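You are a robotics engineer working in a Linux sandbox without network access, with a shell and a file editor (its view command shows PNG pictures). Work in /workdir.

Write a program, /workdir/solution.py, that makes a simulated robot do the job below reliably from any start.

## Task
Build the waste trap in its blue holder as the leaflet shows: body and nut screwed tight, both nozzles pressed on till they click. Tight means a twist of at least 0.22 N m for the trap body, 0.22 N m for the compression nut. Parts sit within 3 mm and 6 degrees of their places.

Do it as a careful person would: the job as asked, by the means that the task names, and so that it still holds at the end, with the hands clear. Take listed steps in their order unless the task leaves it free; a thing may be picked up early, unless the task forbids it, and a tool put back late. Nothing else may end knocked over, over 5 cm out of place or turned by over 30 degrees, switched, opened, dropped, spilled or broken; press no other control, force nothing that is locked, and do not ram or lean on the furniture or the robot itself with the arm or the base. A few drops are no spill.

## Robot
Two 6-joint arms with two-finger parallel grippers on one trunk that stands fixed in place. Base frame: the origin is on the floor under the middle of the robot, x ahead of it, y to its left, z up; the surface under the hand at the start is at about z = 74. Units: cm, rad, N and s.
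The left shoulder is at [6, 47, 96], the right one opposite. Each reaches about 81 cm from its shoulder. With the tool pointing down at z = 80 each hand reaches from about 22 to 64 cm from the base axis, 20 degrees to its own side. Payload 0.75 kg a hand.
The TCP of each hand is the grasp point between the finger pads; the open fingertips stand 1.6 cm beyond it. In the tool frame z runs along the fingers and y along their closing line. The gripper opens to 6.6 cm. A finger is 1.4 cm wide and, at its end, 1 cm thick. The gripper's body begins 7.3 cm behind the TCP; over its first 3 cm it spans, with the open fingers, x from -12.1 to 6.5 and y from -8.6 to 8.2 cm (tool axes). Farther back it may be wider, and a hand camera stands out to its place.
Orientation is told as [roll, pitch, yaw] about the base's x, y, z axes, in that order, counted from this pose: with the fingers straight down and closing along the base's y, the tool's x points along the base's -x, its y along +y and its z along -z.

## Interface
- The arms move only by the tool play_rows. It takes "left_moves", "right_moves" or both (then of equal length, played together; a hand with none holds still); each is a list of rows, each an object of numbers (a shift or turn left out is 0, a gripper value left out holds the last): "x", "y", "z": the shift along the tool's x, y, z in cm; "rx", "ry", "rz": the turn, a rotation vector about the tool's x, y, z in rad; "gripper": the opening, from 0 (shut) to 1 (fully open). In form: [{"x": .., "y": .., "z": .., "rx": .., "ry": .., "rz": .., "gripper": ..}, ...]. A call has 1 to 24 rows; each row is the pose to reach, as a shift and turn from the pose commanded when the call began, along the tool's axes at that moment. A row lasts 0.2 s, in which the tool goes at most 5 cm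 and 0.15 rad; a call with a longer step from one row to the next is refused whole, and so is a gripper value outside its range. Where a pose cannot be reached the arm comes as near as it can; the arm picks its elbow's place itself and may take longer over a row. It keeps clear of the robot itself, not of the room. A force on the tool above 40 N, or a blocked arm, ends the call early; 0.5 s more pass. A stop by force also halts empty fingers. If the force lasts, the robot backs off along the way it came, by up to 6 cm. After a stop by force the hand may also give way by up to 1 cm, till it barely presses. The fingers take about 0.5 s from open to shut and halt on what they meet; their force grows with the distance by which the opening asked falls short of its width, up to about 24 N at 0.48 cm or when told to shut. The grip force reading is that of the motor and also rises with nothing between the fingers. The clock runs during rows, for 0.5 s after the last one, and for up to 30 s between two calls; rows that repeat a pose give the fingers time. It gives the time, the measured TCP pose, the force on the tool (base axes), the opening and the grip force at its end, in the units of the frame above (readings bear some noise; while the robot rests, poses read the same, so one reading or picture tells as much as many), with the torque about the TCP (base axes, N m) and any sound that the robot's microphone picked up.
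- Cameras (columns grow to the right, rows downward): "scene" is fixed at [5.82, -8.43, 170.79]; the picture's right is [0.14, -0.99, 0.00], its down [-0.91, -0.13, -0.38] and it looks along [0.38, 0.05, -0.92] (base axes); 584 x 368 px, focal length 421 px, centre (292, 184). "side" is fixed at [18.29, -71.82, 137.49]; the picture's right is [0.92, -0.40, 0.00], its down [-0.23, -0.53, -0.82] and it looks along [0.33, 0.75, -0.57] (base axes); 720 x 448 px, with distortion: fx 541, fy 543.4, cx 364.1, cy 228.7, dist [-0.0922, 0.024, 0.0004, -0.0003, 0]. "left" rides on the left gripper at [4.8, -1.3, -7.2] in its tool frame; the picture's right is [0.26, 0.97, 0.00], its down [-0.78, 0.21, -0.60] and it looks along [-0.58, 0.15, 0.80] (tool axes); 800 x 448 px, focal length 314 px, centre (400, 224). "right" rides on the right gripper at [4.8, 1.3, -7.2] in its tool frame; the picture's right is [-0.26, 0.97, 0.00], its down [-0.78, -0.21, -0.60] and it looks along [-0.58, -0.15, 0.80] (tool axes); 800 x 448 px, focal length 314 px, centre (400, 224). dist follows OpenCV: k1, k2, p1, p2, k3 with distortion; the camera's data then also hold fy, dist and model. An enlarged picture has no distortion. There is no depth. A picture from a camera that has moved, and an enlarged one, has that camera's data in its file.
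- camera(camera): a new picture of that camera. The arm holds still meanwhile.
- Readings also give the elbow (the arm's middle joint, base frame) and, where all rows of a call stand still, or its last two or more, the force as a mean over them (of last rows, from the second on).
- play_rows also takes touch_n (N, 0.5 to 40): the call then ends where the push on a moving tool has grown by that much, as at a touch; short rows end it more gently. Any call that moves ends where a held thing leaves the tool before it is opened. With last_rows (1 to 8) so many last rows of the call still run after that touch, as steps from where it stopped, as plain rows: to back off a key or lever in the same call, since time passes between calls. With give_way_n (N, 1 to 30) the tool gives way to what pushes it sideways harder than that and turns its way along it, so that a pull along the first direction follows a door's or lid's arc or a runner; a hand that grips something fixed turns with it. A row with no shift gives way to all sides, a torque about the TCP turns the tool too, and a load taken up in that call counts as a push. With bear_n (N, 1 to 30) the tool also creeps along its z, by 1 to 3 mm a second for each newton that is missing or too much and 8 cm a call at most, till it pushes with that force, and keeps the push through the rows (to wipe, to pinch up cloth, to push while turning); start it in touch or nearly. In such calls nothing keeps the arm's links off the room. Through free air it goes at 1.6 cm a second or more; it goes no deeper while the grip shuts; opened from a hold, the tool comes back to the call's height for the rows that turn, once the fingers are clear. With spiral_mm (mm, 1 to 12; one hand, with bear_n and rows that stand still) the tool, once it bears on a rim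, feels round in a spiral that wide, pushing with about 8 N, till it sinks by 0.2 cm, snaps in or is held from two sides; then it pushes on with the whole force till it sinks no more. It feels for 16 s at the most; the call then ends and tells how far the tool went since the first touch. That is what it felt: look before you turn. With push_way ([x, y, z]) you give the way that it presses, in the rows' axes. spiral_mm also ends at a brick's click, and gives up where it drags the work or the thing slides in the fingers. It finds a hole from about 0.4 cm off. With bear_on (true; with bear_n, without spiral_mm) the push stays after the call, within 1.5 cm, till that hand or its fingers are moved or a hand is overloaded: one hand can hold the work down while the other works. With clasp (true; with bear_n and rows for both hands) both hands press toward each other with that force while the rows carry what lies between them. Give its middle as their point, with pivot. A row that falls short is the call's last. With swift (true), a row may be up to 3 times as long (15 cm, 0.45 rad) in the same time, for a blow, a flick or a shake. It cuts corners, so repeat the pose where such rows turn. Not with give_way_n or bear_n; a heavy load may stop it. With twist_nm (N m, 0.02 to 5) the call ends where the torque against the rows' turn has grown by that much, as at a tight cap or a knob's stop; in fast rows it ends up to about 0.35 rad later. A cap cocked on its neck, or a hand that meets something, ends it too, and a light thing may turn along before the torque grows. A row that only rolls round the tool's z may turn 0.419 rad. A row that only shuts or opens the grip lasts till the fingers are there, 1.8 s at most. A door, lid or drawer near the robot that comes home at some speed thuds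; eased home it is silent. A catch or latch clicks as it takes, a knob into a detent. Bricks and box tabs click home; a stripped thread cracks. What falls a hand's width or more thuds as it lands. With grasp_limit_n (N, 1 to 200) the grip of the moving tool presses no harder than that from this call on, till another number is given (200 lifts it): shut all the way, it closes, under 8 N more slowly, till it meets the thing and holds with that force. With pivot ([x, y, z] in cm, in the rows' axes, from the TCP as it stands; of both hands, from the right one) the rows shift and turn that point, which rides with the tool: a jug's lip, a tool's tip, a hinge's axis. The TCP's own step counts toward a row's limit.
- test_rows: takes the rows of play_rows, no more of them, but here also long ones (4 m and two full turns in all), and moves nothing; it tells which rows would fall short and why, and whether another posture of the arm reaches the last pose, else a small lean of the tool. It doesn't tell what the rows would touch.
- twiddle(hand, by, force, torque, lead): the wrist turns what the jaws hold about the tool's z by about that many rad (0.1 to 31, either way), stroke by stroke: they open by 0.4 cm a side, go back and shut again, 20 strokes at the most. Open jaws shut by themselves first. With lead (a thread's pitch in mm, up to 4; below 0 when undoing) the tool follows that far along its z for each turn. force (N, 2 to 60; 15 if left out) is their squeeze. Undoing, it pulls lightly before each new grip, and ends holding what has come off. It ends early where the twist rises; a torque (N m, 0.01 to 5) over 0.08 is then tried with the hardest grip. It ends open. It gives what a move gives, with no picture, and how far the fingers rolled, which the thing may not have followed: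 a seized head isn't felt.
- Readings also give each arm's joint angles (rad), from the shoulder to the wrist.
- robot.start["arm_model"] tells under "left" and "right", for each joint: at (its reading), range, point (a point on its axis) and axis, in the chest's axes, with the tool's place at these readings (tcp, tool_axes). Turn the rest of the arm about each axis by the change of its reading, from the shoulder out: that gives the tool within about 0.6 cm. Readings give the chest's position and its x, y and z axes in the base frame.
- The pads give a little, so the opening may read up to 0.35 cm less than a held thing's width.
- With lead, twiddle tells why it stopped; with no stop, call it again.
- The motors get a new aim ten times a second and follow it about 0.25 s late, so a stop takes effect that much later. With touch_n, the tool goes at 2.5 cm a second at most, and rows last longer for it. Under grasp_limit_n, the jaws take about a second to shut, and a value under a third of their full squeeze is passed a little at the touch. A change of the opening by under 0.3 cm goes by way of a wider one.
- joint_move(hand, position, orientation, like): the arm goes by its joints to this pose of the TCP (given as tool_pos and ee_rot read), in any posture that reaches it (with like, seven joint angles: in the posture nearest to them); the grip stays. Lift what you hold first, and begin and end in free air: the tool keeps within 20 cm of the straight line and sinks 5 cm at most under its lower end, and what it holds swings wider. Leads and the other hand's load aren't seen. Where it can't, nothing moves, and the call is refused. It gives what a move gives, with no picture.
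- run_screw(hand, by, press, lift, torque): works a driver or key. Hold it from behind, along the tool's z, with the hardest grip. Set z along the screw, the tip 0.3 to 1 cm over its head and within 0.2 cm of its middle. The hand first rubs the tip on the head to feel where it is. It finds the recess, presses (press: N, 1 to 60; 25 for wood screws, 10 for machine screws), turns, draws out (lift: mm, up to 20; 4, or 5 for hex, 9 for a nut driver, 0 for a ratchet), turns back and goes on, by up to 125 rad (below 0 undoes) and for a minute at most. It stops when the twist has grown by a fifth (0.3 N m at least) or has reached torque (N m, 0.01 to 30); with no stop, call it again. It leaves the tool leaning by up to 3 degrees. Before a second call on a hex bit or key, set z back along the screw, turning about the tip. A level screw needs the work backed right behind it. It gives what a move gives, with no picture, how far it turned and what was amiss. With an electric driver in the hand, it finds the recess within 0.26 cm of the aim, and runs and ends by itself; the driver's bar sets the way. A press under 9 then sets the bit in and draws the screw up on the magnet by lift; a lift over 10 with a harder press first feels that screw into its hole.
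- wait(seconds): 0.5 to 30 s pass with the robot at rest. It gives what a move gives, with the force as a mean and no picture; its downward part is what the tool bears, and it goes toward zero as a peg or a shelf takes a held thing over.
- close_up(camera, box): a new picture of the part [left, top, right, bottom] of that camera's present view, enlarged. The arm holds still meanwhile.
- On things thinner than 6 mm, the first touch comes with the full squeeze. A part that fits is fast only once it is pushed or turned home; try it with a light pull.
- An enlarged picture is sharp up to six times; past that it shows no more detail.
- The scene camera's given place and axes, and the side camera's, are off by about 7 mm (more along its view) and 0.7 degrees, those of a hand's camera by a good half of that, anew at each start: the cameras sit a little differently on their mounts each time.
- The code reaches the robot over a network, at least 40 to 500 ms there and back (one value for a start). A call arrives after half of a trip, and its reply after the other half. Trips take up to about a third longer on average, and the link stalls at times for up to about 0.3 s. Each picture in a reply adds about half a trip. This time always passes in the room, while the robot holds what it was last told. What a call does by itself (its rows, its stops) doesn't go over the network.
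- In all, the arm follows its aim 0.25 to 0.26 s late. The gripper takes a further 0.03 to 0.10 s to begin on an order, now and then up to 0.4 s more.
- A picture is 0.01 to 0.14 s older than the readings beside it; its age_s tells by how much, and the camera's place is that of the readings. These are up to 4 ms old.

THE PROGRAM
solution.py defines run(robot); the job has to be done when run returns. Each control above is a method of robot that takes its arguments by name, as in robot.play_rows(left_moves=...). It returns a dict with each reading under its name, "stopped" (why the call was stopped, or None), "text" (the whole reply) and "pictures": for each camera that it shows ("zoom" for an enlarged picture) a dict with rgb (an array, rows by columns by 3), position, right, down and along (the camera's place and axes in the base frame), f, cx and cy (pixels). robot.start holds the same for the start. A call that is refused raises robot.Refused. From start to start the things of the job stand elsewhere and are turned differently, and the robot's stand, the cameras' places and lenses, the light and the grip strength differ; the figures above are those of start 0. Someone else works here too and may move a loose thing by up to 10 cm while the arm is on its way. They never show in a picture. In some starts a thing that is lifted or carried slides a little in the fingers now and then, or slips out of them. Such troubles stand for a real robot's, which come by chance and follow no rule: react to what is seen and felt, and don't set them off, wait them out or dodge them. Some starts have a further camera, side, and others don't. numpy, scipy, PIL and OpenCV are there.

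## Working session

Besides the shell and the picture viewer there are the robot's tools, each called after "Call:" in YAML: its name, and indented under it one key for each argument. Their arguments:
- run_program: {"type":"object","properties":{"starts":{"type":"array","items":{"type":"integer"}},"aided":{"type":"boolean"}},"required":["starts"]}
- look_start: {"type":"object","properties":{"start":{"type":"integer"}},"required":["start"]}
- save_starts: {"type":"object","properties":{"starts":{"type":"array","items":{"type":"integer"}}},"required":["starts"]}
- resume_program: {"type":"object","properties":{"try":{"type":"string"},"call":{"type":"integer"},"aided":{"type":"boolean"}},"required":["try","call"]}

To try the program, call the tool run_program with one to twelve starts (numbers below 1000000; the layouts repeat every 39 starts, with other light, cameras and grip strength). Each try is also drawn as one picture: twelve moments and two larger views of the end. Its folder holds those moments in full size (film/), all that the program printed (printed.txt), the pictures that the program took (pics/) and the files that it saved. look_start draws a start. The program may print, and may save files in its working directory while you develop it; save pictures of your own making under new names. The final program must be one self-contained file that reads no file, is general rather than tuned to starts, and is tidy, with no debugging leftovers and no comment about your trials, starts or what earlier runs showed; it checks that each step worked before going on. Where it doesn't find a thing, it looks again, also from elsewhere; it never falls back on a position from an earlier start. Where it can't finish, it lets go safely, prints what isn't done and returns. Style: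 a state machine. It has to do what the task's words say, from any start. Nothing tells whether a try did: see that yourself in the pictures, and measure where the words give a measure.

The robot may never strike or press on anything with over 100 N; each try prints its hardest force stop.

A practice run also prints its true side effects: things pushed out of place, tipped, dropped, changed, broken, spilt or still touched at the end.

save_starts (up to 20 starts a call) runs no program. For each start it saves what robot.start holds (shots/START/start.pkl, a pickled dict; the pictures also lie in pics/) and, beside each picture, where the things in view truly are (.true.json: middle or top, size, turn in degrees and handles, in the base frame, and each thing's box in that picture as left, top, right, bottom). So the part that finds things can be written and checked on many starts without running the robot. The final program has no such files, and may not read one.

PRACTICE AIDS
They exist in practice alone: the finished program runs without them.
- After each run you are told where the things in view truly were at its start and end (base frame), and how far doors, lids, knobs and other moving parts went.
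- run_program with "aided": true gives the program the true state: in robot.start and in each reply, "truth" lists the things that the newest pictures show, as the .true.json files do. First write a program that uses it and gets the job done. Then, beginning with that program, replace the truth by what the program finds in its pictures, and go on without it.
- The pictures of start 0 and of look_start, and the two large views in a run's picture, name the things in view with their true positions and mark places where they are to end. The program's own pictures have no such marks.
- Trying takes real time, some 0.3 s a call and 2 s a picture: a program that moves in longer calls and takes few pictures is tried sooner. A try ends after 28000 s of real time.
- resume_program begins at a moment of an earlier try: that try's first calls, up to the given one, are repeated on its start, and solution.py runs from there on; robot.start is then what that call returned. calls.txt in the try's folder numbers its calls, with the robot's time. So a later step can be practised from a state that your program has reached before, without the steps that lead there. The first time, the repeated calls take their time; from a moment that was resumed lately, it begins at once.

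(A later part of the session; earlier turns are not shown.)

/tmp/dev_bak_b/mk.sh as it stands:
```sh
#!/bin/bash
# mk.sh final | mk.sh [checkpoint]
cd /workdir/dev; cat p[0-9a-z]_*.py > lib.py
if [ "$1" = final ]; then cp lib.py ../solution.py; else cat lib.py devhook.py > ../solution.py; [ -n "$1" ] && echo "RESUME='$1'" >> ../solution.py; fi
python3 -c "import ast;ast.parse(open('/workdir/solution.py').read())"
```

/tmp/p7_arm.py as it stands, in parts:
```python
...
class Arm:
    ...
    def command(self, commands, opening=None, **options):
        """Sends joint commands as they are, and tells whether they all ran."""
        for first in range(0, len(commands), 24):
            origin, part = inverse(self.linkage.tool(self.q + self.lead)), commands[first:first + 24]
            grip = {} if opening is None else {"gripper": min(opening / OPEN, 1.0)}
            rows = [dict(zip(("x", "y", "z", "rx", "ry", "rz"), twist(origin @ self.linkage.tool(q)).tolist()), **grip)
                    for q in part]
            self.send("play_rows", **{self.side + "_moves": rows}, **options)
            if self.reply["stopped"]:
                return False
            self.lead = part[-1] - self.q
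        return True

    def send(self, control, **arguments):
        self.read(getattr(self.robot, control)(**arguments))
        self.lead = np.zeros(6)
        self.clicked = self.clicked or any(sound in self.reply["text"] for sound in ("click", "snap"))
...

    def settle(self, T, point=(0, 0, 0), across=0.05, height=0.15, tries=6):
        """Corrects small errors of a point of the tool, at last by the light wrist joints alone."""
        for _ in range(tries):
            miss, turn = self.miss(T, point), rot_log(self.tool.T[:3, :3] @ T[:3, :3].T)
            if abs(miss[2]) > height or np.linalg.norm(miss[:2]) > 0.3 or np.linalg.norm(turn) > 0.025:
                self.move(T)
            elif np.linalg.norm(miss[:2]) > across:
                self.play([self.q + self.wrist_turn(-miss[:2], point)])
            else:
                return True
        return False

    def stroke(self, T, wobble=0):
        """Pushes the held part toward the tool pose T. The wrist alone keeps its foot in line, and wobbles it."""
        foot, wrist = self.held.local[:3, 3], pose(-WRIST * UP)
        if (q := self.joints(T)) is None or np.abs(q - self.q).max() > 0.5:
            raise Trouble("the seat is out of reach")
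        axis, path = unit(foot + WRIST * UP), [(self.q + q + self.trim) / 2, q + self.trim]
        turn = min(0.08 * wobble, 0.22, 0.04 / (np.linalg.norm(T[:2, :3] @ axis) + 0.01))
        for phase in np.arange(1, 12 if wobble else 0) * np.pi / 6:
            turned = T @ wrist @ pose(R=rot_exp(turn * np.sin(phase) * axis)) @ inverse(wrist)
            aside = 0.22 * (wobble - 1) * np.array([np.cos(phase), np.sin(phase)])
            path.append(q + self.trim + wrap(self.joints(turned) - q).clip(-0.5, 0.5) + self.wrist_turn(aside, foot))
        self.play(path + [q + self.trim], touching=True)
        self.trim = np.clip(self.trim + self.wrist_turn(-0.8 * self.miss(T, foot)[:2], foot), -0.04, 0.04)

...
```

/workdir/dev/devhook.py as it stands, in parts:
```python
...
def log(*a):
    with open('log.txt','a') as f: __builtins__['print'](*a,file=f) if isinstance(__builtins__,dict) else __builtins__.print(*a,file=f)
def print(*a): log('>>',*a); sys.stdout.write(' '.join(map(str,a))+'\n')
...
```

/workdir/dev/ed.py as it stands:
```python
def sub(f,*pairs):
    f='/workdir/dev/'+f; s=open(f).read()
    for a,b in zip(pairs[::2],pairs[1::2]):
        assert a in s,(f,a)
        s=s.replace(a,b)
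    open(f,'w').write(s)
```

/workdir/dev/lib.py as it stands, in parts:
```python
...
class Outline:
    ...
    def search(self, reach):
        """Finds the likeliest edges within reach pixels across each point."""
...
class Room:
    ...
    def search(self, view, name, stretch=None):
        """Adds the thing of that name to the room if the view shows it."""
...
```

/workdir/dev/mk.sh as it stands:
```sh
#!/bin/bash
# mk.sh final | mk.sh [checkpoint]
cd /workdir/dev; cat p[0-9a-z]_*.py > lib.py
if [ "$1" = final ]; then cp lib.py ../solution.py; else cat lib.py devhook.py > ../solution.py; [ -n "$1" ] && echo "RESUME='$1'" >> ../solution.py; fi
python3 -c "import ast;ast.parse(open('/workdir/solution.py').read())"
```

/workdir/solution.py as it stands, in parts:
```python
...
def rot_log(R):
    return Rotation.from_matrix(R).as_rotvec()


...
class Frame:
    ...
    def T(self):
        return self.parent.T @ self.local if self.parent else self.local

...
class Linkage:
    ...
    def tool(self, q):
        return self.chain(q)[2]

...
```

Call:
run_program:
  starts: [236,123]
  aided: true

```text
start 236: the program ran to its end; ended at 70 s after 27 calls; force stops 0; side effects: tp bowl is still touched; picture: runs/033_start236/film.png
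truly, at the start (base frame, cm): trap bottom middle [34.1, 14.0, 76.8], turned 10.0 degrees; crumb catcher middle [44.2, 15.7, 76.5], turned -27.0 degrees; large seal middle [58.5, 6.0, 75.8], turned -90.0 degrees; cone washer middle [50.8, -5.8, 74.4], turned 82.0 degrees; inlet pipe middle [48.1, -16.1, 79.7], turned 170.0 degrees; check valve middle [33.3, -8.1, 75.4], turned 124.0 degrees; check valve middle [33.1, -0.5, 75.4], turned 132.0 degrees; inlet washer middle [36.2, -22.1, 74.6], turned 16.0 degrees; trap body middle [46.0, 6.8, 77.9], turned -19.0 degrees; compression nut middle [53.4, -34.1, 75.1], turned 16.0 degrees; hose nozzle middle [35.2, 4.9, 76.2], turned -33.0 degrees; hose nozzle middle [40.4, -33.4, 76.2], turned 91.0 degrees; white jet middle [33.7, 24.4, 74.6], turned -90.0 degrees; hub nut middle [40.0, 25.0, 74.9], turned -90.0 degrees; bearing washer middle [48.0, 25.8, 75.7], turned -90.0 degrees; white jet middle [33.7, 29.1, 74.6], turned -90.0 degrees
truly, at the end (base frame, cm): trap bottom middle [33.8, 13.8, 78.9], turned 11.0 degrees; crumb catcher middle [44.2, 15.7, 76.5], turned -27.0 degrees; large seal middle [58.5, 6.0, 75.8], turned -90.0 degrees; cone washer middle [50.8, -5.8, 74.4], turned 82.0 degrees; inlet pipe middle [48.1, -16.1, 79.7], turned 170.0 degrees; check valve middle [33.3, -8.1, 75.4], turned 124.0 degrees; check valve middle [33.1, -0.5, 75.4], turned 132.0 degrees; inlet washer middle [36.2, -22.1, 74.6], turned 16.0 degrees; trap body middle [46.0, 6.8, 77.9], turned -19.0 degrees; compression nut middle [53.4, -34.1, 75.1], turned 16.0 degrees; hose nozzle middle [35.2, 4.9, 76.2], turned -33.0 degrees; hose nozzle middle [40.4, -33.4, 76.2], turned 91.0 degrees; white jet middle [33.7, 24.4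, 74.6], turned -90.0 degrees; hub nut middle [40.0, 25.0, 74.9], turned -90.0 degrees; white jet middle [33.7, 29.1, 74.6], turned -90.0 degrees; bearing washer middle [48.0, 25.8, 75.7], turned -90.0 degrees

start 123: the program ran to its end; ended at 66 s after 25 calls; force stops 0; side effects: tp bowl is still touched; picture: runs/033_start123/film.png
truly, at the start (base frame, cm): trap bottom middle [33.0, -7.6, 76.8], turned -95.0 degrees; crumb catcher middle [55.5, 31.4, 76.5], turned 87.0 degrees; large seal middle [59.2, 23.3, 75.8], turned -93.0 degrees; cone washer middle [63.3, 15.8, 75.0], turned -104.0 degrees; inlet pipe middle [60.6, -1.9, 80.5], turned -146.0 degrees; check valve middle [39.1, -6.1, 75.4], turned -152.0 degrees; check valve middle [56.5, -16.3, 75.4], turned -9.0 degrees; inlet washer middle [45.7, 18.4, 74.6], turned -102.0 degrees; trap body middle [35.9, 19.8, 77.9], turned 22.0 degrees; compression nut middle [47.8, -9.2, 75.1], turned -149.0 degrees; hose nozzle middle [40.5, -17.1, 76.2], turned -161.0 degrees; hose nozzle middle [31.5, 7.3, 76.2], turned 176.0 degrees; white jet middle [33.7, 39.4, 74.6], turned -90.0 degrees; cloth rail middle [39.9, -32.7, 74.7], turned -90.0 degrees; parts board middle [58.5, 8.3, 75.5], turned -93.0 degrees; hub nut middle [40.0, 40.0, 74.9], turned -90.0 degrees
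truly, at the end (base frame, cm): trap bottom middle [33.2, -7.5, 77.0], turned -98.0 degrees; crumb catcher middle [55.5, 31.4, 76.5], turned 87.0 degrees; large seal middle [59.2, 23.3, 75.8], turned -93.0 degrees; cone washer middle [63.3, 15.8, 75.0], turned -104.0 degrees; inlet pipe middle [60.6, -1.9, 80.5], turned -146.0 degrees; check valve middle [39.1, -6.1, 75.4], turned -152.0 degrees; check valve middle [56.5, -16.3, 75.4], turned -9.0 degrees; inlet washer middle [45.7, 18.4, 74.6], turned -102.0 degrees; trap body middle [35.9, 19.8, 77.9], turned 22.0 degrees; compression nut middle [47.8, -9.2, 75.1], turned -149.0 degrees; hose nozzle middle [40.5, -17.1, 76.2], turned -161.0 degrees; hose nozzle middle [31.5, 7.3, 76.2], turned 176.0 degrees; cloth rail middle [39.9, -32.7, 74.7], turned -90.0 degrees; parts board middle [58.5, 8.3, 75.5], turned -93.0 degrees; drip dish middle [38.5, -55.5, 75.8], turned -90.0 degrees; caddy frame middle [55.5, -36.0, 77.0], turned -93.0 degrees
```

```bash
cd /workdir/dev; bash mk.sh; cat ../runs/033_start*/log.txt | cut -c1-210
```

```text
survey [0] t=0 bottom
choose [11] t=24 bottom
  . look 14 r [0.57 0.1  0.05] [0.3 0.7 0.1] 
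  plan left score -0.00 pitch 11 detour False from [33.48 -8.03 76.82] lean 0 bottom to [41.92  5.73 75.2 ] lean 0 cpu 3.2
fetch [14] t=37 bottom
  play 15 want [-621. -871.   25. -796. 1074. 1543.] err [-19. -12.  10.  15.  -5. -13.] miss [ -9.19 -37.3   27.68] F [-3.7 -0.4 -3.3] q [ 0.09 -0.61  2.11  0.02  1.63  0.1 ]
  play 17 want [ 1001.  1517. -1219.     8.  -481.   -72.] err [-3. 16. -4.  0.  6. -5.] miss [-0.2   0.72  4.14] F [-2.5  5.8 -1.2] q [1.1  0.93 0.89 0.02 1.15 0.03]
  . look 18 l [-0.06  0.05  0.08] [ 0.   0.1 -0.2] 
  . pin bottom 0.55
  play 19 want [  2.  -9.  24.   8. -37.   2.] err [-1.  9. -3. -2.  1. -2.] miss [-0.14  0.46  3.49] F [  5.4 -10.7  -0.5] q [1.1  0.93 0.91 0.03 1.12 0.02]
  . look 20 l [ 0.   -0.01 -0.01] [ 0.  0. -0.] 
  . pin bottom 0.56
  play 21 want [  2.  69. -15.   4. -59.   3.] err [ 0. -4. -2. -3.  5.  8.] miss [ 0.06 -0.01  0.28] F [-5.9 12.   1.3] q [1.1  0.99 0.89 0.03 1.06 0.03]
  play 22 want [-0.  4.  2.  3. -5. -8.] err [ 1.  2. -3. -3.  8. -2.] miss [-0.02  0.09 -0.03] F [-6.8 13.2 -0.3] q [1.1  1.   0.89 0.03 1.06 0.02]
  . grip 5.5 of 5.64 [-0.02  0.09 -0.03]
  play 24 want [  0. -41. -15.  -0.  57.   0.] err [  0.  18. -15.  -0.   9.   2.] miss [-0.03  0.07  0.  ] F [  7.  -11.7  -2.7] q [1.1  0.98 0.86 0.03 1.13 0.02]
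  . look 25 l [-0.03 -0.01  0.01] [0. 0. 0.] 
  ? pin bottom 0.13 -> 0.51 moved [ 0.23  0.04 -1.95] lean 1->3
survey [0] t=0 bottom
choose [11] t=25 bottom
  . look 14 l [ 0.12 -0.02  0.02] [0.3 0.2 0.2] 
  plan right score -0.43 pitch 29 detour False from [34.01 13.88 76.8 ] lean 0 bottom to [41.5  -9.17 75.2 ] lean 0 cpu 3.5
fetch [14] t=39 bottom
  play 15 want [-1011.  -761.  -151.   905.  1151. -1362.] err [-17. -11.   8.  18.  -2. -14.] miss [-10.17  30.86  27.84] F [-2.3  0.2  0. ] q [ 0.09 -0.6   2.11  0.02  1.63  0.1 ]
  play 17 want [ 1022.  1518. -1144.    72.  -855.  -283.] err [  0.  14. -11. -11.  14.   5.] miss [-0.35 -1.35  4.23] F [-0.9 -0.7 -1.5] q [ 1.12  0.93  0.95  0.07  0.78 -0.18]
  . look 18 r [0.22 0.04 0.03] [-0.1 -0.1  0.1] 
  . pin bottom 0.60
  play 19 want [ -1.  19. -15.  13. -27.  -1.] err [-0.  5.  4. -6.  6. -1.] miss [-0.33 -1.19  3.07] F [ -6.6 -12.2   0.4] q [ 1.12  0.95  0.95  0.08  0.76 -0.18]
  . look 20 r [ 0.07  0.01 -0.02] [-0.1  0.  -0.1] 
  . pin bottom 0.60
  play 21 want [  1.  98. -84.   9. -31.   3.] err [ -2.  17. -17.  -7.  15.   6.] miss [ 0.16 -0.22 -0.69] F [-3.7 -7.1 -0.4] q [ 1.12  1.07  0.85  0.08  0.75 -0.17]
  play 22 want [  2. -17.  17.   7. -15.  -6.] err [-2. 13. -2.  7. -1. -5.] miss [-0.03 -0.18 -0.8 ] F [ 4.2  7.7 -2.6] q [ 1.12  1.06  0.86  0.09  0.73 -0.18]
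  play 23 want [  2. -13.   2.  -7.   1.   5.] err [-0.  9.  4. -2. -7.  0.] miss [-0.03 -0.16 -0.69] F [ 9.3 19.5 -5.2] q [ 1.12  1.06  0.87  0.09  0.72 -0.18]
  play 24 want [ 0. -9. -4.  2.  7. -0.] err [ 0. -6. 11.  3. -8. -0.] miss [-0.06 -0.02  0.07] F [ 3.9  8.2 -2.3] q [ 1.12  1.05  0.87  0.09  0.72 -0.18]
  . grip 5.48 of 5.64 [-0.06 -0.02  0.07]
  play 26 want [  0. -46.  -5.  -5.  51.   7.] err [-1.  9. -1.  3.  6. -2.] miss [-0.01 -0.03  0.08] F [ 8.3 18.5 -4.4] q [ 1.12  1.01  0.87  0.09  0.78 -0.17]
  . look 27 r [-0.03  0.07 -0.11] [-0.1 -0.   0.2] 
  . pin bottom 0.49
```

```bash
cd /workdir/runs; python3 - <<'E'
import re,glob,numpy as np
for f in sorted(glob.glob('/workdir/runs/02[3468]_start*/log.txt')+glob.glob('/workdir/runs/032_start*/log.txt')):
    st=None; held=False; out=[]; part=None
    for l in open(f):
        m=re.match(r'([a-z_]+) \[(\d+)\] t=\d+ ?(\w*)',l)
        if m:
            st=m.group(1); n=m.group(2)
            if st in('release','choose','recover','screw'): held=False
        m=re.search(r'lean \d+ (\w+) to ',l)
        if m: part=m.group(1)
        if l.startswith('  . grip') and st=='fetch': held=True
        if st=='set_down' and 'touch' in l: held=False
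        if held:
            m=re.search(r'look \d+ .*?'+str(part)+r'\[(.*?)\] \[(.*?)\]',l)
            if m:
                d=np.array(m.group(1).split(),float); r=np.array(m.group(2).split(),float)
                if np.linalg.norm(d)>.55 or np.linalg.norm(r)>8: out.append(f'{st[:3]}{n}:{part[:3]} d{np.linalg.norm(d):.1f} r{np.linalg.norm(r):.0f}')
            m=re.search(r'pin (\w+) .*-> (\S+) moved \[(.*?)\] lean (\S+)',l)
            if m and m.group(1)==part:
                d=np.array(m.group(3).split(),float)
                if np.linalg.norm(d)>.45: out.append(f'{st[:3]}{n}:{part[:3]} pin{d.round(1).tolist()} {m.group(4)}')
            if 'left the' in l and 'stopped' in l and st!='release': out.append(f'{st}{n}:{part} LEFT')
    if out: print(f[14:-8],'; '.join(out)[:260])
E
grep -B12 -A3 -m1 "has left" 026_start117/log.txt | cut -c1-170;  grep -B8 -A1 -m1 "has left" 02[34]_start18/log.txt | cut -c1-170
```

```text
024_start80 hov414:noz pin[0.2, 0.2, -0.6] 2->21
024_start85 fet511:noz pin[0.1, 0.1, -0.6] 36->10
024_start88 fet192:nut pin[0.1, 0.7, -0.0] 12->1
026_start117 hover26:bottom LEFT; hov156:bot pin[-0.1, -0.2, -0.6] 1->3; stu193:bot pin[-0.3, -0.9, -0.0] 3->14
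026_start131 hov29:bot pin[-0.2, -0.3, -0.4] 4->3
026_start136 fet14:bot pin[-0.0, -0.0, -2.0] 0->1
028_start195 fet379:val pin[0.0, -0.1, -0.5] 89->81
032_start244 fet16:bot pin[0.1, 0.0, -2.2] 3->4
  . look 16 r [ 0.32 -0.16  0.1 ] [ 0.1  0.2 -0. ] 
  plan right score -0.00 pitch 11 detour False from [49.17 -4.07 76.77] lean 0 bottom to [41.21 -4.03 75.2 ] lean 0 cpu 3.4
fetch [16] t=46 bottom
  . look 18 r [-0.01 -0.08  0.14] [-0.  -0.1  0.1] 
  . pin bottom 0.60
  . look 20 r [ 0.01  0.01 -0.02] [-0.1  0.   0. ] 
  . pin bottom 0.57
  . grip 5.46 of 5.64 [ 0.05 -0.08 -0.01]
  . look 26 r [-0.01 -0.01  0.01] [0. 0. 0.] 
  . pin bottom 0.50
hover [26] t=68 bottom
   ! [27] stopped in row 13 (right hand): the held thing left the tool | 
>> Setback: the bottom has left the fingers
recover [27] t=73 bottom
search [30] t=78 bottom
  search nozzle: [ 32.89 -19.68  76.21] lean 0grep: 02[34]_start18/log.txt: No such file or directory
```

```bash
cd /workdir/dev; python3 - <<'E'
from ed import sub
sub('p7_arm.py','''    def settle(self, T, point=(0, 0, 0), across=0.05, height=0.15, tries=6):
        """Corrects small errors of a point of the tool, at last by the light wrist joints alone."""
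        for _ in range(tries):
            miss, turn = self.miss(T, point), rot_log(self.tool.T[:3, :3] @ T[:3, :3].T)
''','''    def settle(self, T, point, across, height, tries):
        """Corrects small errors of a point of the tool, at last by the light wrist joints alone.

        A hand that is too low presses on nothing, so it gets twice the tries."""
        for attempt in range(2 * tries):
            miss, turn = self.miss(T, point), rot_log(self.tool.T[:3, :3] @ T[:3, :3].T)
            if attempt >= tries and miss[2] > -height:
                break
''','''            else:
                return True
        return False

    def stroke''','''            else:
                break

    def stroke''')
E
grep -n "settle(" p[0-9a-z]_*.py; bash mk.sh; python3 smoke.py 0.0 5 2>&1 | tail -3; echo "CHOICE=(1,['catcher','seal','body','cone','nut','pipe','valve','nozzle','washer'])" >> ../solution.py
```

```text
p7_arm.py:170:    def settle(self, T, point, across, height, tries):
pa_job.py:309:        arm.settle(part.T @ hold.T, PINCH, 0.12, 0.12, 4)
pa_job.py:349:        arm.settle(self.aim(entry + 1.0), self.part.local[:3, 3], 0.08, 0.4, 3)
pa_job.py:457:            arm.settle(self.coaxial(-2.6 * sense), (0, 0, 0), 0.1, 0.2, 4)
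Setback: the washer isn't home yet
The trap is built.
5 calls 390 rows 2683
```

Call:
run_program:
  starts: [274,275,276,277,279,280,282,283,286,290,292,294]
  aided: true

```text
start 274: the program ran to its end; ended at 1390 s after 615 calls; force stops 0; side effects: none; picture: runs/034_start274/film.png
truly, at the start (base frame, cm): trap bottom middle [33.1, 22.4, 76.8], turned 54.0 degrees; crumb catcher middle [35.5, 13.6, 76.5], turned 151.0 degrees; large seal middle [53.8, 20.0, 75.8], turned -92.0 degrees; cone washer middle [57.6, 7.1, 75.1], turned -74.0 degrees; inlet pipe middle [56.3, -8.3, 80.5], turned 102.0 degrees; check valve middle [62.0, -19.5, 75.4], turned -99.0 degrees; check valve middle [45.0, -9.6, 75.4], turned -78.0 degrees; inlet washer middle [42.4, 15.0, 74.6], turned -69.0 degrees; trap body middle [28.6, 4.0, 77.9], turned 42.0 degrees; compression nut middle [36.7, -17.3, 75.1], turned 74.0 degrees; hose nozzle middle [55.1, -20.7, 76.2], turned 85.0 degrees; hose nozzle middle [32.2, -24.5, 76.2], turned -152.0 degrees; cloth rail middle [34.9, -37.7, 74.7], turned -90.0 degrees; parts board middle [53.4, 5.0, 75.5], turned -92.0 degrees; hub nut middle [35.0, 35.0, 74.9], turned -90.0 degrees; white jet middle [28.7, 34.4, 74.6], turned -90.0 degrees
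truly, at the end (base frame, cm): trap bottom middle [36.5, 1.0, 78.0], turned 30.0 degrees; crumb catcher middle [36.5, 1.0, 79.8], turned 135.0 degrees; cone washer middle [36.5, 1.0, 87.6], turned -74.0 degrees; inlet pipe middle [36.5, 1.0, 89.5], turned 90.0 degrees; check valve middle [36.4, 6.0, 93.0], turned -46.0 degrees; check valve middle [36.5, -3.7, 93.3], turned -111.0 degrees; inlet washer middle [42.4, 15.0, 74.6], turned -69.0 degrees; trap body middle [36.5, -0.6, 83.6], turned -90.0 degrees; compression nut middle [36.5, 1.0, 87.3], turned -97.0 degrees; hose nozzle middle [41.8, 25.5, 75.4], turned 8.0 degrees; hose nozzle middle [36.4, 5.9, 94.4], turned -166.0 degrees; orange jet middle [28.7, 43.8, 74.8], turned -90.0 degrees; orange jet middle [28.7, 48.5, 74.8], turned -90.0 degrees; white jet middle [28.7, 39.1, 74.6], turned -90.0 degrees; drain valve middle [35.0, 47.0, 75.1], turned -90.0 degrees; pump cover middle [35.0, 41.3, 74.8], turned -90.0 degrees
Setback: the nozzle has left the fingers
Setback: there is no way to grip the nozzle
Setback: there is no way to grip the nozzle
Setback: there is no way to grip the nozzle
Setback: there is no way to grip the nozzle
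Setback: there is no way to grip the nozzle
Setback: there is no way to grip the nozzle
Setback: there is no way to grip the nozzle
Setback: there is no way to grip the nozzle
Setback: there is no way to grip the nozzle
Setback: there is no way to grip the nozzle
Not done: nozzle, washer

start 275: the program ran to its end; ended at 1132 s after 518 calls; force stops 0; side effects: none; picture: runs/034_start275/film.png
truly, at the start (base frame, cm): trap bottom middle [34.1, 14.0, 76.8], turned 10.0 degrees; crumb catcher middle [44.2, 15.7, 76.5], turned -27.0 degrees; large seal middle [58.5, 6.0, 75.8], turned -90.0 degrees; cone washer middle [50.8, -5.8, 74.4], turned 82.0 degrees; inlet pipe middle [48.1, -16.1, 79.7], turned 170.0 degrees; check valve middle [33.3, -8.1, 75.4], turned 124.0 degrees; check valve middle [33.1, -0.5, 75.4], turned 132.0 degrees; inlet washer middle [36.2, -22.1, 74.6], turned 16.0 degrees; trap body middle [46.0, 6.8, 77.9], turned -19.0 degrees; compression nut middle [53.4, -34.1, 75.1], turned 16.0 degrees; hose nozzle middle [35.2, 4.9, 76.2], turned -33.0 degrees; hose nozzle middle [40.4, -33.4, 76.2], turned 91.0 degrees; white jet middle [33.7, 24.4, 74.6], turned -90.0 degrees; hub nut middle [40.0, 25.0, 74.9], turned -90.0 degrees; white jet middle [33.7, 29.1, 74.6], turned -90.0 degrees; bearing washer middle [48.0, 25.8, 75.7], turned -90.0 degrees
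truly, at the end (base frame, cm): trap bottom middle [41.5, -9.0, 78.0], turned -91.0 degrees; crumb catcher middle [41.5, -9.0, 79.8], turned -14.0 degrees; large seal middle [41.5, -8.9, 79.5], turned -121.0 degrees; cone washer middle [41.5, -9.0, 87.6], turned -150.0 degrees; inlet pipe middle [41.5, -9.0, 89.5], turned 90.0 degrees; check valve middle [41.4, -13.7, 93.1], turned -135.0 degrees; check valve middle [41.5, -4.2, 93.1], turned 162.0 degrees; inlet washer middle [41.5, -8.9, 95.1], turned 47.0 degrees; trap body middle [41.5, -10.5, 83.6], turned -90.0 degrees; compression nut middle [41.5, -9.0, 87.3], turned -139.0 degrees; hose nozzle middle [41.4, -13.8, 94.6], turned -52.0 degrees; hose nozzle middle [41.4, -4.2, 94.6], turned 130.0 degrees; orange jet middle [33.7, 38.5, 74.8], turned -90.0 degrees; orange jet middle [33.7, 33.8, 74.8], turned -90.0 degrees; drain valve middle [40.0, 37.0, 75.1], turned -90.0 degrees; white jet middle [33.7, 29.1, 74.6], turned -90.0 degrees
Setback: the nut has left the fingers
The trap is built.

start 276: the program ran to its end; ended at 1245 s after 484 calls; force stops 0; side effects: none; picture: runs/034_start276/film.png
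truly, at the start (base frame, cm): trap bottom middle [33.7, -4.9, 76.8], turned -118.0 degrees; crumb catcher middle [46.5, 5.5, 76.5], turned 73.0 degrees; large seal middle [58.5, 6.0, 75.8], turned -90.0 degrees; cone washer middle [65.0, -11.6, 74.4], turned -104.0 degrees; inlet pipe middle [60.2, -27.2, 80.5], turned 32.0 degrees; check valve middle [52.5, 4.0, 75.4], turned -174.0 degrees; check valve middle [49.7, -9.4, 75.4], turned 55.0 degrees; inlet washer middle [33.7, 3.8, 74.6], turned 84.0 degrees; trap body middle [35.6, 12.1, 77.9], turned -160.0 degrees; compression nut middle [34.1, -23.3, 75.1], turned -146.0 degrees; hose nozzle middle [46.6, -31.0, 76.2], turned 16.0 degrees; hose nozzle middle [43.2, -22.4, 76.2], turned -22.0 degrees; cloth rail middle [39.9, -47.7, 74.7], turned -90.0 degrees; caddy frame middle [55.5, -51.0, 77.0], turned -93.0 degrees; white jet middle [33.7, 24.4, 74.6], turned -90.0 degrees; hub nut middle [40.0, 25.0, 74.9], turned -90.0 degrees
truly, at the end (base frame, cm): trap bottom middle [41.5, -9.0, 78.0], turned -150.0 degrees; crumb catcher middle [41.6, -9.0, 79.8], turned 57.0 degrees; large seal middle [41.5, -8.9, 79.5], turned -106.0 degrees; cone washer middle [41.5, -9.0, 87.6], turned -28.0 degrees; inlet pipe middle [41.5, -9.0, 89.5], turned 89.0 degrees; check valve middle [41.4, -13.7, 93.1], turned -2.0 degrees; check valve middle [41.6, -4.2, 93.1], turned 25.0 degrees; inlet washer middle [41.5, -9.0, 95.1], turned 38.0 degrees; trap body middle [41.5, -10.5, 83.6], turned -90.0 degrees; compression nut middle [41.5, -9.0, 87.3], turned 56.0 degrees; hose nozzle middle [41.6, -4.3, 94.6], turned 49.0 degrees; hose nozzle middle [41.4, -13.8, 94.5], turned -39.0 degrees; orange jet middle [33.7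, 38.5, 74.8], turned -90.0 degrees; orange jet middle [33.7, 33.8, 74.8], turned -90.0 degrees; drain valve middle [40.0, 37.0, 75.1], turned -90.0 degrees; white jet middle [33.7, 29.1, 74.6], turned -90.0 degrees
Setback: the valve has left the fingers
The trap is built.

start 277: the program ran to its end; ended at 1045 s after 516 calls; force stops 0; side effects: none; picture: runs/034_start277/film.png
truly, at the start (base frame, cm): trap bottom middle [28.7, 22.4, 76.8], turned -89.0 degrees; crumb catcher middle [31.7, -9.1, 76.5], turned 65.0 degrees; large seal middle [53.5, 16.0, 75.8], turned -90.0 degrees; cone washer middle [56.5, 2.6, 75.2], turned -55.0 degrees; inlet pipe middle [56.3, -13.3, 80.5], turned -70.0 degrees; check valve middle [39.4, -7.9, 75.4], turned 115.0 degrees; check valve middle [33.6, -16.6, 75.4], turned -157.0 degrees; inlet washer middle [50.2, 27.8, 74.6], turned 133.0 degrees; trap body middle [40.3, 21.3, 77.9], turned -133.0 degrees; compression nut middle [44.7, 7.6, 75.1], turned -54.0 degrees; hose nozzle middle [28.1, 9.7, 76.2], turned -40.0 degrees; hose nozzle middle [30.8, -24.0, 76.2], turned -4.0 degrees; hub nut middle [35.0, 35.0, 74.9], turned -90.0 degrees; bearing washer middle [43.0, 35.8, 75.7], turned -90.0 degrees; white jet middle [28.7, 34.4, 74.6], turned -90.0 degrees; white jet middle [28.7, 39.1, 74.6], turned -90.0 degrees
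truly, at the end (base frame, cm): trap bottom middle [36.5, 1.0, 78.0], turned -30.0 degrees; crumb catcher middle [36.4, 1.0, 79.8], turned 62.0 degrees; large seal middle [36.6, 1.0, 79.5], turned -106.0 degrees; cone washer middle [36.5, 1.0, 87.6], turned -69.0 degrees; inlet pipe middle [36.5, 1.0, 89.5], turned -90.0 degrees; check valve middle [36.4, -3.8, 93.1], turned 103.0 degrees; check valve middle [36.5, 5.8, 93.1], turned 167.0 degrees; inlet washer middle [36.5, 1.0, 95.1], turned 66.0 degrees; trap body middle [36.5, -0.5, 83.6], turned -90.0 degrees; compression nut middle [36.5, 1.0, 87.3], turned -58.0 degrees; hose nozzle middle [36.4, -3.7, 94.6], turned 16.0 degrees; hose nozzle middle [36.5, 5.7, 94.5], turned -50.0 degrees; orange jet middle [28.7, 43.8, 74.8], turned -90.0 degrees; orange jet middle [28.7, 48.5, 74.8], turned -90.0 degrees; drain valve middle [35.0, 47.0, 75.1], turned -90.0 degrees; pump cover middle [35.0, 41.3, 74.8], turned -90.0 degrees
Setback: the nut has left the fingers
Setback: the nozzle isn't home yet
Setback: the washer isn't home yet
The trap is built.

start 279: the program ran to its end; ended at 1121 s after 530 calls; force stops 2, the hardest at 43 N; side effects: none; picture: runs/034_start279/film.png
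truly, at the start (base frame, cm): trap bottom middle [33.0, -7.6, 76.8], turned -95.0 degrees; crumb catcher middle [55.5, 31.4, 76.5], turned 87.0 degrees; large seal middle [59.2, 23.3, 75.8], turned -93.0 degrees; cone washer middle [63.3, 15.8, 75.0], turned -104.0 degrees; inlet pipe middle [60.6, -1.9, 80.5], turned -146.0 degrees; check valve middle [39.1, -6.1, 75.4], turned -152.0 degrees; check valve middle [56.5, -16.3, 75.4], turned -9.0 degrees; inlet washer middle [45.7, 18.4, 74.6], turned -102.0 degrees; trap body middle [35.9, 19.8, 77.9], turned 22.0 degrees; compression nut middle [47.8, -9.2, 75.1], turned -149.0 degrees; hose nozzle middle [40.5, -17.1, 76.2], turned -161.0 degrees; hose nozzle middle [31.5, 7.3, 76.2], turned 176.0 degrees; parts board middle [58.5, 8.3, 75.5], turned -93.0 degrees; white jet middle [33.7, 39.4, 74.6], turned -90.0 degrees; hub nut middle [40.0, 40.0, 74.9], turned -90.0 degrees; bearing washer middle [48.0, 40.8, 75.7], turned -90.0 degrees
truly, at the end (base frame, cm): trap bottom middle [41.5, 6.0, 78.0], turned -90.0 degrees; crumb catcher middle [41.4, 6.0, 79.8], turned 58.0 degrees; large seal middle [41.4, 6.0, 79.5], turned 159.0 degrees; cone washer middle [41.5, 6.0, 87.6], turned -151.0 degrees; inlet pipe middle [41.5, 6.0, 89.5], turned -89.0 degrees; check valve middle [41.5, 10.8, 93.1], turned 162.0 degrees; check valve middle [41.6, 1.2, 93.1], turned 16.0 degrees; inlet washer middle [41.5, 6.0, 95.1], turned -121.0 degrees; trap body middle [41.5, 4.4, 83.6], turned -89.0 degrees; compression nut middle [41.5, 6.0, 87.3], turned 40.0 degrees; hose nozzle middle [41.6, 1.2, 94.5], turned -131.0 degrees; hose nozzle middle [41.5, 10.7, 94.5], turned -179.0 degrees; hub nut middle [40.0, 40.0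, 74.9], turned -90.0 degrees; drip dish middle [38.5, -55.5, 75.8], turned -90.0 degrees; salt seal middle [48.0, 48.2, 75.6], turned -90.0 degrees; bearing washer middle [48.0, 40.8, 75.7], turned -90.0 degrees
Setback: the seal has left the fingers
Setback: the seal doesn't go in
The trap is built.

start 280: the program ran to its end; ended at 1340 s after 595 calls; force stops 0; side effects: none; picture: runs/034_start280/film.png
truly, at the start (base frame, cm): trap bottom middle [42.5, 33.9, 76.8], turned -157.0 degrees; crumb catcher middle [50.8, 35.2, 76.5], turned -143.0 degrees; large seal middle [63.7, 32.2, 75.8], turned -86.0 degrees; cone washer middle [61.9, 16.9, 75.2], turned 36.0 degrees; inlet pipe middle [58.2, -6.3, 79.7], turned -176.0 degrees; check valve middle [36.0, -15.1, 75.4], turned -123.0 degrees; check valve middle [41.5, -15.4, 75.4], turned -3.0 degrees; inlet washer middle [54.4, 1.2, 74.6], turned -172.0 degrees; trap body middle [53.8, 22.4, 77.9], turned -99.0 degrees; compression nut middle [41.3, -3.0, 75.1], turned 15.0 degrees; hose nozzle middle [52.7, -13.9, 76.2], turned 159.0 degrees; hose nozzle middle [35.4, 17.9, 76.2], turned -129.0 degrees; hub nut middle [45.0, 45.0, 74.9], turned -90.0 degrees; white jet middle [38.7, 44.4, 74.6], turned -90.0 degrees; bearing washer middle [53.0, 45.8, 75.7], turned -90.0 degrees; cloth rail middle [44.9, -27.7, 74.7], turned -90.0 degrees
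truly, at the end (base frame, cm): trap bottom middle [46.5, 11.0, 78.0], turned 150.0 degrees; crumb catcher middle [46.5, 11.1, 79.8], turned -173.0 degrees; large seal middle [46.6, 11.1, 79.5], turned -133.0 degrees; cone washer middle [46.5, 11.1, 87.6], turned 23.0 degrees; inlet pipe middle [46.5, 11.1, 89.5], turned -89.0 degrees; check valve middle [46.6, 6.3, 93.1], turned 68.0 degrees; check valve middle [46.5, 15.9, 93.1], turned 144.0 degrees; inlet washer middle [46.5, 11.1, 95.1], turned -163.0 degrees; trap body middle [46.5, 9.5, 83.6], turned -89.0 degrees; compression nut middle [46.5, 11.0, 87.3], turned -141.0 degrees; hose nozzle middle [46.6, 6.3, 94.6], turned -96.0 degrees; hose nozzle middle [46.5, 15.9, 94.5], turned -111.0 degrees; white jet middle [38.7, 44.4, 74.6], turned -90.0 degrees; white jet middle [38.7, 49.1, 74.6], turned -90.0 degrees; orange jet middle [38.7, 53.8, 74.8], turned -90.0 degrees; orange jet middle [38.7, 58.5, 74.8], turned -90.0 degrees
Setback: the body has left the fingers
Setback: the pipe has left the fingers
Setback: the valve has left the fingers
The trap is built.

start 282: the program ran to its end; ended at 833 s after 406 calls; force stops 0; side effects: none; picture: runs/034_start282/film.png
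truly, at the start (base frame, cm): trap bottom middle [36.2, 21.3, 76.8], turned -161.0 degrees; crumb catcher middle [49.0, 34.2, 76.5], turned 162.0 degrees; large seal middle [56.7, 21.6, 75.8], turned -87.0 degrees; cone washer middle [42.5, -6.2, 74.4], turned 16.0 degrees; inlet pipe middle [55.1, -11.0, 80.5], turned -161.0 degrees; check valve middle [33.3, -11.9, 75.4], turned 131.0 degrees; check valve middle [38.5, -13.4, 75.4], turned -99.0 degrees; inlet washer middle [52.9, 4.3, 75.0], turned -33.0 degrees; trap body middle [45.8, 23.9, 77.9], turned -72.0 degrees; compression nut middle [32.3, 9.3, 75.1], turned 178.0 degrees; hose nozzle middle [65.4, 15.3, 76.2], turned -171.0 degrees; hose nozzle middle [33.9, -3.8, 76.2], turned 112.0 degrees; white jet middle [33.7, 39.4, 74.6], turned -90.0 degrees; hub nut middle [40.0, 40.0, 74.9], turned -90.0 degrees; bearing washer middle [48.0, 40.8, 75.7], turned -90.0 degrees; parts board middle [57.4, 6.7, 75.5], turned -87.0 degrees
truly, at the end (base frame, cm): trap bottom middle [41.5, 6.1, 78.0], turned -150.0 degrees; crumb catcher middle [41.5, 6.1, 79.8], turned 129.0 degrees; large seal middle [41.5, 6.1, 79.5], turned -105.0 degrees; cone washer middle [41.5, 6.1, 87.6], turned 78.0 degrees; inlet pipe middle [49.7, 4.1, 76.5], turned -141.0 degrees; check valve middle [33.3, -11.9, 75.4], turned 131.0 degrees; check valve middle [38.5, -13.4, 75.4], turned -99.0 degrees; inlet washer middle [52.8, 4.2, 75.1], turned -16.0 degrees; trap body middle [41.5, 4.5, 83.6], turned -90.0 degrees; compression nut middle [41.5, 6.1, 87.3], turned 5.0 degrees; hose nozzle middle [65.4, 15.3, 76.2], turned -171.0 degrees; hose nozzle middle [33.9, -3.8, 76.2], turned 112.0 degrees; white jet middle [33.7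, 44.1, 74.6], turned -90.0 degrees; orange jet middle [33.7, 48.8, 74.8], turned -90.0 degrees; white jet middle [33.7, 39.4, 74.6], turned -90.0 degrees; orange jet middle [33.7, 53.5, 74.8], turned -90.0 degrees
Setback: the pipe has left the fingers
Setback: there is no way to grip the pipe
Setback: there is no way to grip the pipe
Setback: there is no way to grip the pipe
Setback: there is no way to grip the pipe
Setback: there is no way to grip the pipe
Setback: there is no way to grip the pipe
Setback: there is no way to grip the pipe
Setback: there is no way to grip the pipe
Setback: there is no way to grip the pipe
Not done: pipe, valve, valve, nozzle, nozzle, washer

start 283: the program ran to its end; ended at 1111 s after 502 calls; force stops 0; side effects: none; picture: runs/034_start283/film.png
truly, at the start (base frame, cm): trap bottom middle [40.6, 20.9, 76.8], turned -101.0 degrees; crumb catcher middle [31.9, 18.4, 76.5], turned 143.0 degrees; large seal middle [58.5, 21.0, 75.8], turned -90.0 degrees; cone washer middle [60.8, 11.8, 75.2], turned 59.0 degrees; inlet pipe middle [57.5, -3.3, 80.5], turned -32.0 degrees; check valve middle [49.8, 5.6, 75.4], turned -70.0 degrees; check valve middle [33.8, -17.9, 75.4], turned -66.0 degrees; inlet washer middle [42.2, -5.3, 74.6], turned -147.0 degrees; trap body middle [51.9, 32.1, 77.9], turned -97.0 degrees; compression nut middle [31.9, -3.7, 75.1], turned 124.0 degrees; hose nozzle middle [40.1, -18.7, 76.2], turned 68.0 degrees; hose nozzle middle [44.0, -13.1, 76.2], turned -165.0 degrees; white jet middle [33.7, 39.4, 74.6], turned -90.0 degrees; hub nut middle [40.0, 40.0, 74.9], turned -90.0 degrees; bearing washer middle [48.0, 40.8, 75.7], turned -90.0 degrees; white jet middle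 [33.7, 44.1, 74.6], turned -90.0 degrees
truly, at the end (base frame, cm): trap bottom middle [41.5, 6.1, 78.0], turned -90.0 degrees; crumb catcher middle [41.4, 6.0, 79.8], turned 138.0 degrees; large seal middle [41.5, 6.0, 79.5], turned -102.0 degrees; cone washer middle [41.5, 6.1, 87.6], turned 43.0 degrees; inlet pipe middle [41.5, 6.1, 89.5], turned -92.0 degrees; check valve middle [41.3, 1.3, 93.1], turned 49.0 degrees; check valve middle [41.6, 10.9, 93.1], turned -39.0 degrees; inlet washer middle [41.5, 6.1, 95.1], turned -117.0 degrees; trap body middle [41.4, 4.5, 83.6], turned -93.0 degrees; compression nut middle [41.5, 6.1, 87.3], turned -100.0 degrees; hose nozzle middle [41.4, 1.3, 94.5], turned 54.0 degrees; hose nozzle middle [41.6, 10.9, 94.6], turned 137.0 degrees; white jet middle [33.7, 44.1, 74.6], turned -90.0 degrees; orange jet middle [33.7, 48.8, 74.8], turned -90.0 degrees; white jet middle [33.7, 39.4, 74.6], turned -90.0 degrees; orange jet middle [33.7, 53.5, 74.8], turned -90.0 degrees
Setback: the nut has left the fingers
The trap is built.

start 286: the program ran to its end; ended at 1072 s after 491 calls; force stops 1, the hardest at 40 N; side effects: none; picture: runs/034_start286/film.png
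truly, at the start (base frame, cm): trap bottom middle [44.9, 37.8, 76.8], turned -85.0 degrees; crumb catcher middle [32.3, 23.8, 76.5], turned 101.0 degrees; large seal middle [53.5, 26.0, 75.8], turned -90.0 degrees; cone washer middle [59.7, 15.4, 74.4], turned 74.0 degrees; inlet pipe middle [50.0, -5.7, 80.5], turned -80.0 degrees; check valve middle [43.4, -6.9, 75.4], turned -103.0 degrees; check valve middle [29.3, -8.0, 75.4], turned -145.0 degrees; inlet washer middle [42.3, 23.0, 74.6], turned 124.0 degrees; trap body middle [32.6, 36.5, 77.9], turned 72.0 degrees; compression nut middle [28.7, -0.1, 75.1], turned -145.0 degrees; hose nozzle middle [41.3, 0.3, 76.2], turned 104.0 degrees; hose nozzle middle [37.0, -5.3, 76.2], turned -75.0 degrees; bearing washer middle [43.0, 45.8, 75.7], turned -90.0 degrees; hub nut middle [35.0, 45.0, 74.9], turned -90.0 degrees; cloth rail middle [34.9, -27.7, 74.7], turned -90.0 degrees; parts board middle [53.5, 11.0, 75.5], turned -90.0 degrees
truly, at the end (base frame, cm): trap bottom middle [36.5, 11.0, 78.0], turned -90.0 degrees; crumb catcher middle [36.5, 11.1, 79.8], turned 101.0 degrees; large seal middle [36.6, 11.1, 79.5], turned 133.0 degrees; cone washer middle [36.5, 11.0, 87.6], turned 26.0 degrees; inlet pipe middle [36.5, 11.1, 89.5], turned -89.0 degrees; check valve middle [36.5, 6.3, 93.1], turned -86.0 degrees; check valve middle [36.4, 15.9, 93.1], turned -69.0 degrees; inlet washer middle [36.5, 11.1, 95.1], turned 107.0 degrees; trap body middle [36.6, 9.5, 83.6], turned -89.0 degrees; compression nut middle [36.5, 11.0, 87.3], turned -16.0 degrees; hose nozzle middle [36.6, 6.3, 94.5], turned 90.0 degrees; hose nozzle middle [36.4, 15.9, 94.5], turned -72.0 degrees; white jet middle [28.7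, 44.4, 74.6], turned -90.0 degrees; white jet middle [28.7, 49.1, 74.6], turned -90.0 degrees; orange jet middle [28.7, 53.8, 74.8], turned -90.0 degrees; drip dish middle [33.5, -50.5, 75.8], turned -90.0 degrees
Setback: the seal has left the fingers
Setback: the seal isn't home yet
The trap is built.

start 290: the program ran to its end; ended at 1204 s after 531 calls; force stops 0; side effects: none; picture: runs/034_start290/film.png
truly, at the start (base frame, cm): trap bottom middle [36.0, 21.0, 76.8], turned -162.0 degrees; crumb catcher middle [30.1, 11.5, 76.5], turned -98.0 degrees; large seal middle [58.5, 11.0, 75.8], turned -90.0 degrees; cone washer middle [47.5, 22.3, 74.4], turned -167.0 degrees; inlet pipe middle [61.3, 0.2, 80.5], turned -9.0 degrees; check valve middle [39.6, -23.4, 75.4], turned 87.0 degrees; check valve middle [35.2, -25.7, 75.4], turned -29.0 degrees; inlet washer middle [62.1, 22.1, 74.6], turned 110.0 degrees; trap body middle [40.4, 9.6, 77.9], turned 37.0 degrees; compression nut middle [32.3, -13.5, 75.1], turned 141.0 degrees; hose nozzle middle [40.2, -14.5, 76.2], turned 66.0 degrees; hose nozzle middle [44.5, -21.1, 76.2], turned 91.0 degrees; white jet middle [33.7, 29.4, 74.6], turned -90.0 degrees; hub nut middle [40.0, 30.0, 74.9], turned -90.0 degrees; parts board middle [58.5, -4.0, 75.5], turned -90.0 degrees; white jet middle [33.7, 34.1, 74.6], turned -90.0 degrees
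truly, at the end (base frame, cm): trap bottom middle [41.5, -4.0, 78.0], turned -151.0 degrees; crumb catcher middle [41.5, -4.0, 79.8], turned 25.0 degrees; large seal middle [41.5, -4.0, 79.5], turned -121.0 degrees; cone washer middle [41.5, -4.0, 87.5], turned 133.0 degrees; inlet pipe middle [41.5, -4.0, 89.5], turned 92.0 degrees; check valve middle [41.6, -8.8, 93.1], turned 89.0 degrees; check valve middle [41.4, 0.7, 93.1], turned -46.0 degrees; inlet washer middle [41.5, -4.0, 95.1], turned 48.0 degrees; trap body middle [41.5, -5.5, 83.6], turned -92.0 degrees; compression nut middle [41.5, -4.0, 87.3], turned 29.0 degrees; hose nozzle middle [41.3, 0.6, 94.6], turned 129.0 degrees; hose nozzle middle [41.6, -8.8, 94.5], turned 107.0 degrees; orange jet middle [33.7, 43.5, 74.8], turned -90.0 degrees; orange jet middle [33.7, 38.8, 74.8], turned -90.0 degrees; white jet middle [33.7, 34.1, 74.6], turned -90.0 degrees; drain valve middle [40.0, 42.0, 75.1], turned -90.0 degrees
Setback: the catcher has left the fingers
The trap is built.

start 292: the program ran to its end; ended at 883 s after 352 calls; force stops 0; side effects: tp cone on the floor; picture: runs/034_start292/film.png
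truly, at the start (base frame, cm): trap bottom middle [33.3, 7.0, 76.8], turned -96.0 degrees; crumb catcher middle [34.3, 16.9, 76.5], turned -114.0 degrees; large seal middle [61.7, 12.1, 75.8], turned -89.0 degrees; cone washer middle [37.2, -14.1, 74.4], turned 104.0 degrees; inlet pipe middle [49.1, -18.3, 79.7], turned -178.0 degrees; check valve middle [40.5, 15.2, 75.4], turned 29.0 degrees; check valve middle [31.9, -8.7, 75.4], turned -96.0 degrees; inlet washer middle [47.8, -5.1, 74.8], turned 146.0 degrees; trap body middle [49.4, 14.5, 77.9], turned -97.0 degrees; compression nut middle [33.9, -22.9, 75.1], turned 18.0 degrees; hose nozzle middle [50.1, 2.2, 76.2], turned -56.0 degrees; hose nozzle middle [51.1, -26.1, 76.2], turned -90.0 degrees; cloth rail middle [39.9, -37.7, 74.7], turned -90.0 degrees; parts board middle [62.1, -2.9, 75.5], turned -89.0 degrees; white jet middle [33.7, 34.4, 74.6], turned -90.0 degrees; hub nut middle [40.0, 35.0, 74.9], turned -90.0 degrees
truly, at the end (base frame, cm): trap bottom middle [41.5, 1.0, 78.0], turned -92.0 degrees; crumb catcher middle [41.5, 1.0, 79.8], turned -122.0 degrees; large seal middle [41.6, 1.0, 79.5], turned -94.0 degrees; cone washer middle [-78.2, 101.6, 0.4], turned 84.0 degrees; inlet pipe middle [49.1, -18.3, 79.7], turned -178.0 degrees; check valve middle [40.5, 15.2, 75.4], turned 29.0 degrees; check valve middle [31.9, -8.7, 75.4], turned -96.0 degrees; inlet washer middle [47.8, -5.1, 74.8], turned 146.0 degrees; trap body middle [41.6, -0.5, 83.6], turned -88.0 degrees; compression nut middle [33.9, -22.9, 75.1], turned 18.0 degrees; hose nozzle middle [50.1, 2.2, 76.2], turned -56.0 degrees; hose nozzle middle [51.1, -26.1, 76.2], turned -90.0 degrees; orange jet middle [33.7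, 43.8, 74.8], turned -90.0 degrees; orange jet middle [33.7, 48.5, 74.8], turned -90.0 degrees; white jet middle [33.7, 39.1, 74.6], turned -90.0 degrees; white jet middle [33.7, 34.4, 74.6], turned -90.0 degrees
Setback: the cone has left the fingers
Setback: the cone is nowhere to be seen
Setback: the cone is nowhere to be seen
Setback: the cone is nowhere to be seen
Setback: the cone is nowhere to be seen
Setback: the cone is nowhere to be seen
Setback: the cone is nowhere to be seen
Setback: the cone is nowhere to be seen
Setback: the cone is nowhere to be seen
Setback: the cone is nowhere to be seen
Not done: cone, nut, pipe, valve, valve, nozzle, nozzle, washer

start 294: the program ran to its end; ended at 992 s after 360 calls; force stops 0; side effects: none; picture: runs/034_start294/film.png
truly, at the start (base frame, cm): trap bottom middle [32.4, 3.4, 76.8], turned -13.0 degrees; crumb catcher middle [48.1, 9.1, 76.5], turned -108.0 degrees; large seal middle [58.5, 11.0, 75.8], turned -90.0 degrees; cone washer middle [33.1, 11.9, 74.4], turned -113.0 degrees; inlet pipe middle [51.7, -4.4, 79.7], turned -95.0 degrees; check valve middle [67.4, -18.5, 75.4], turned -13.0 degrees; check valve middle [31.9, -11.6, 75.4], turned -167.0 degrees; inlet washer middle [63.1, -4.5, 75.0], turned -174.0 degrees; trap body middle [46.4, 21.6, 77.9], turned 79.0 degrees; compression nut middle [37.6, -19.7, 75.1], turned 5.0 degrees; hose nozzle middle [45.3, -22.8, 76.2], turned -61.0 degrees; hose nozzle middle [66.0, -24.8, 76.2], turned 39.0 degrees; white jet middle [33.7, 29.4, 74.6], turned -90.0 degrees; cloth rail middle [39.9, -42.7, 74.7], turned -90.0 degrees; hub nut middle [40.0, 30.0, 74.9], turned -90.0 degrees; white jet middle [33.7, 34.1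, 74.6], turned -90.0 degrees
truly, at the end (base frame, cm): trap bottom middle [41.5, -4.0, 78.0], turned -30.0 degrees; crumb catcher middle [41.5, -4.0, 79.8], turned -122.0 degrees; large seal middle [41.5, -4.0, 79.5], turned -122.0 degrees; cone washer middle [41.5, -4.1, 87.6], turned -132.0 degrees; inlet pipe middle [42.4, -3.1, 93.2], turned -87.0 degrees; check valve middle [67.4, -18.5, 75.4], turned -13.0 degrees; check valve middle [31.9, -11.6, 75.4], turned -167.0 degrees; inlet washer middle [63.1, -4.5, 75.0], turned -175.0 degrees; trap body middle [41.5, -5.6, 83.6], turned -90.0 degrees; compression nut middle [41.5, -4.0, 87.3], turned -169.0 degrees; hose nozzle middle [45.3, -22.8, 76.2], turned -61.0 degrees; hose nozzle middle [66.0, -24.8, 76.2], turned 39.0 degrees; orange jet middle [33.7, 43.5, 74.8], turned -90.0 degrees; orange jet middle [33.7, 38.8, 74.8], turned -90.0 degrees; white jet middle [33.7, 34.1, 74.6], turned -90.0 degrees; drain valve middle [40.0, 42.0, 75.1], turned -90.0 degrees
Setback: the pipe has left the fingers
Setback: there is no way to grip the pipe
Setback: there is no way to grip the pipe
Setback: there is no way to grip the pipe
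Setback: there is no way to grip the pipe
Setback: there is no way to grip the pipe
Setback: there is no way to grip the pipe
Setback: there is no way to grip the pipe
Setback: there is no way to grip the pipe
Setback: there is no way to grip the pipe
Not done: pipe, valve, valve, nozzle, nozzle, washer
```

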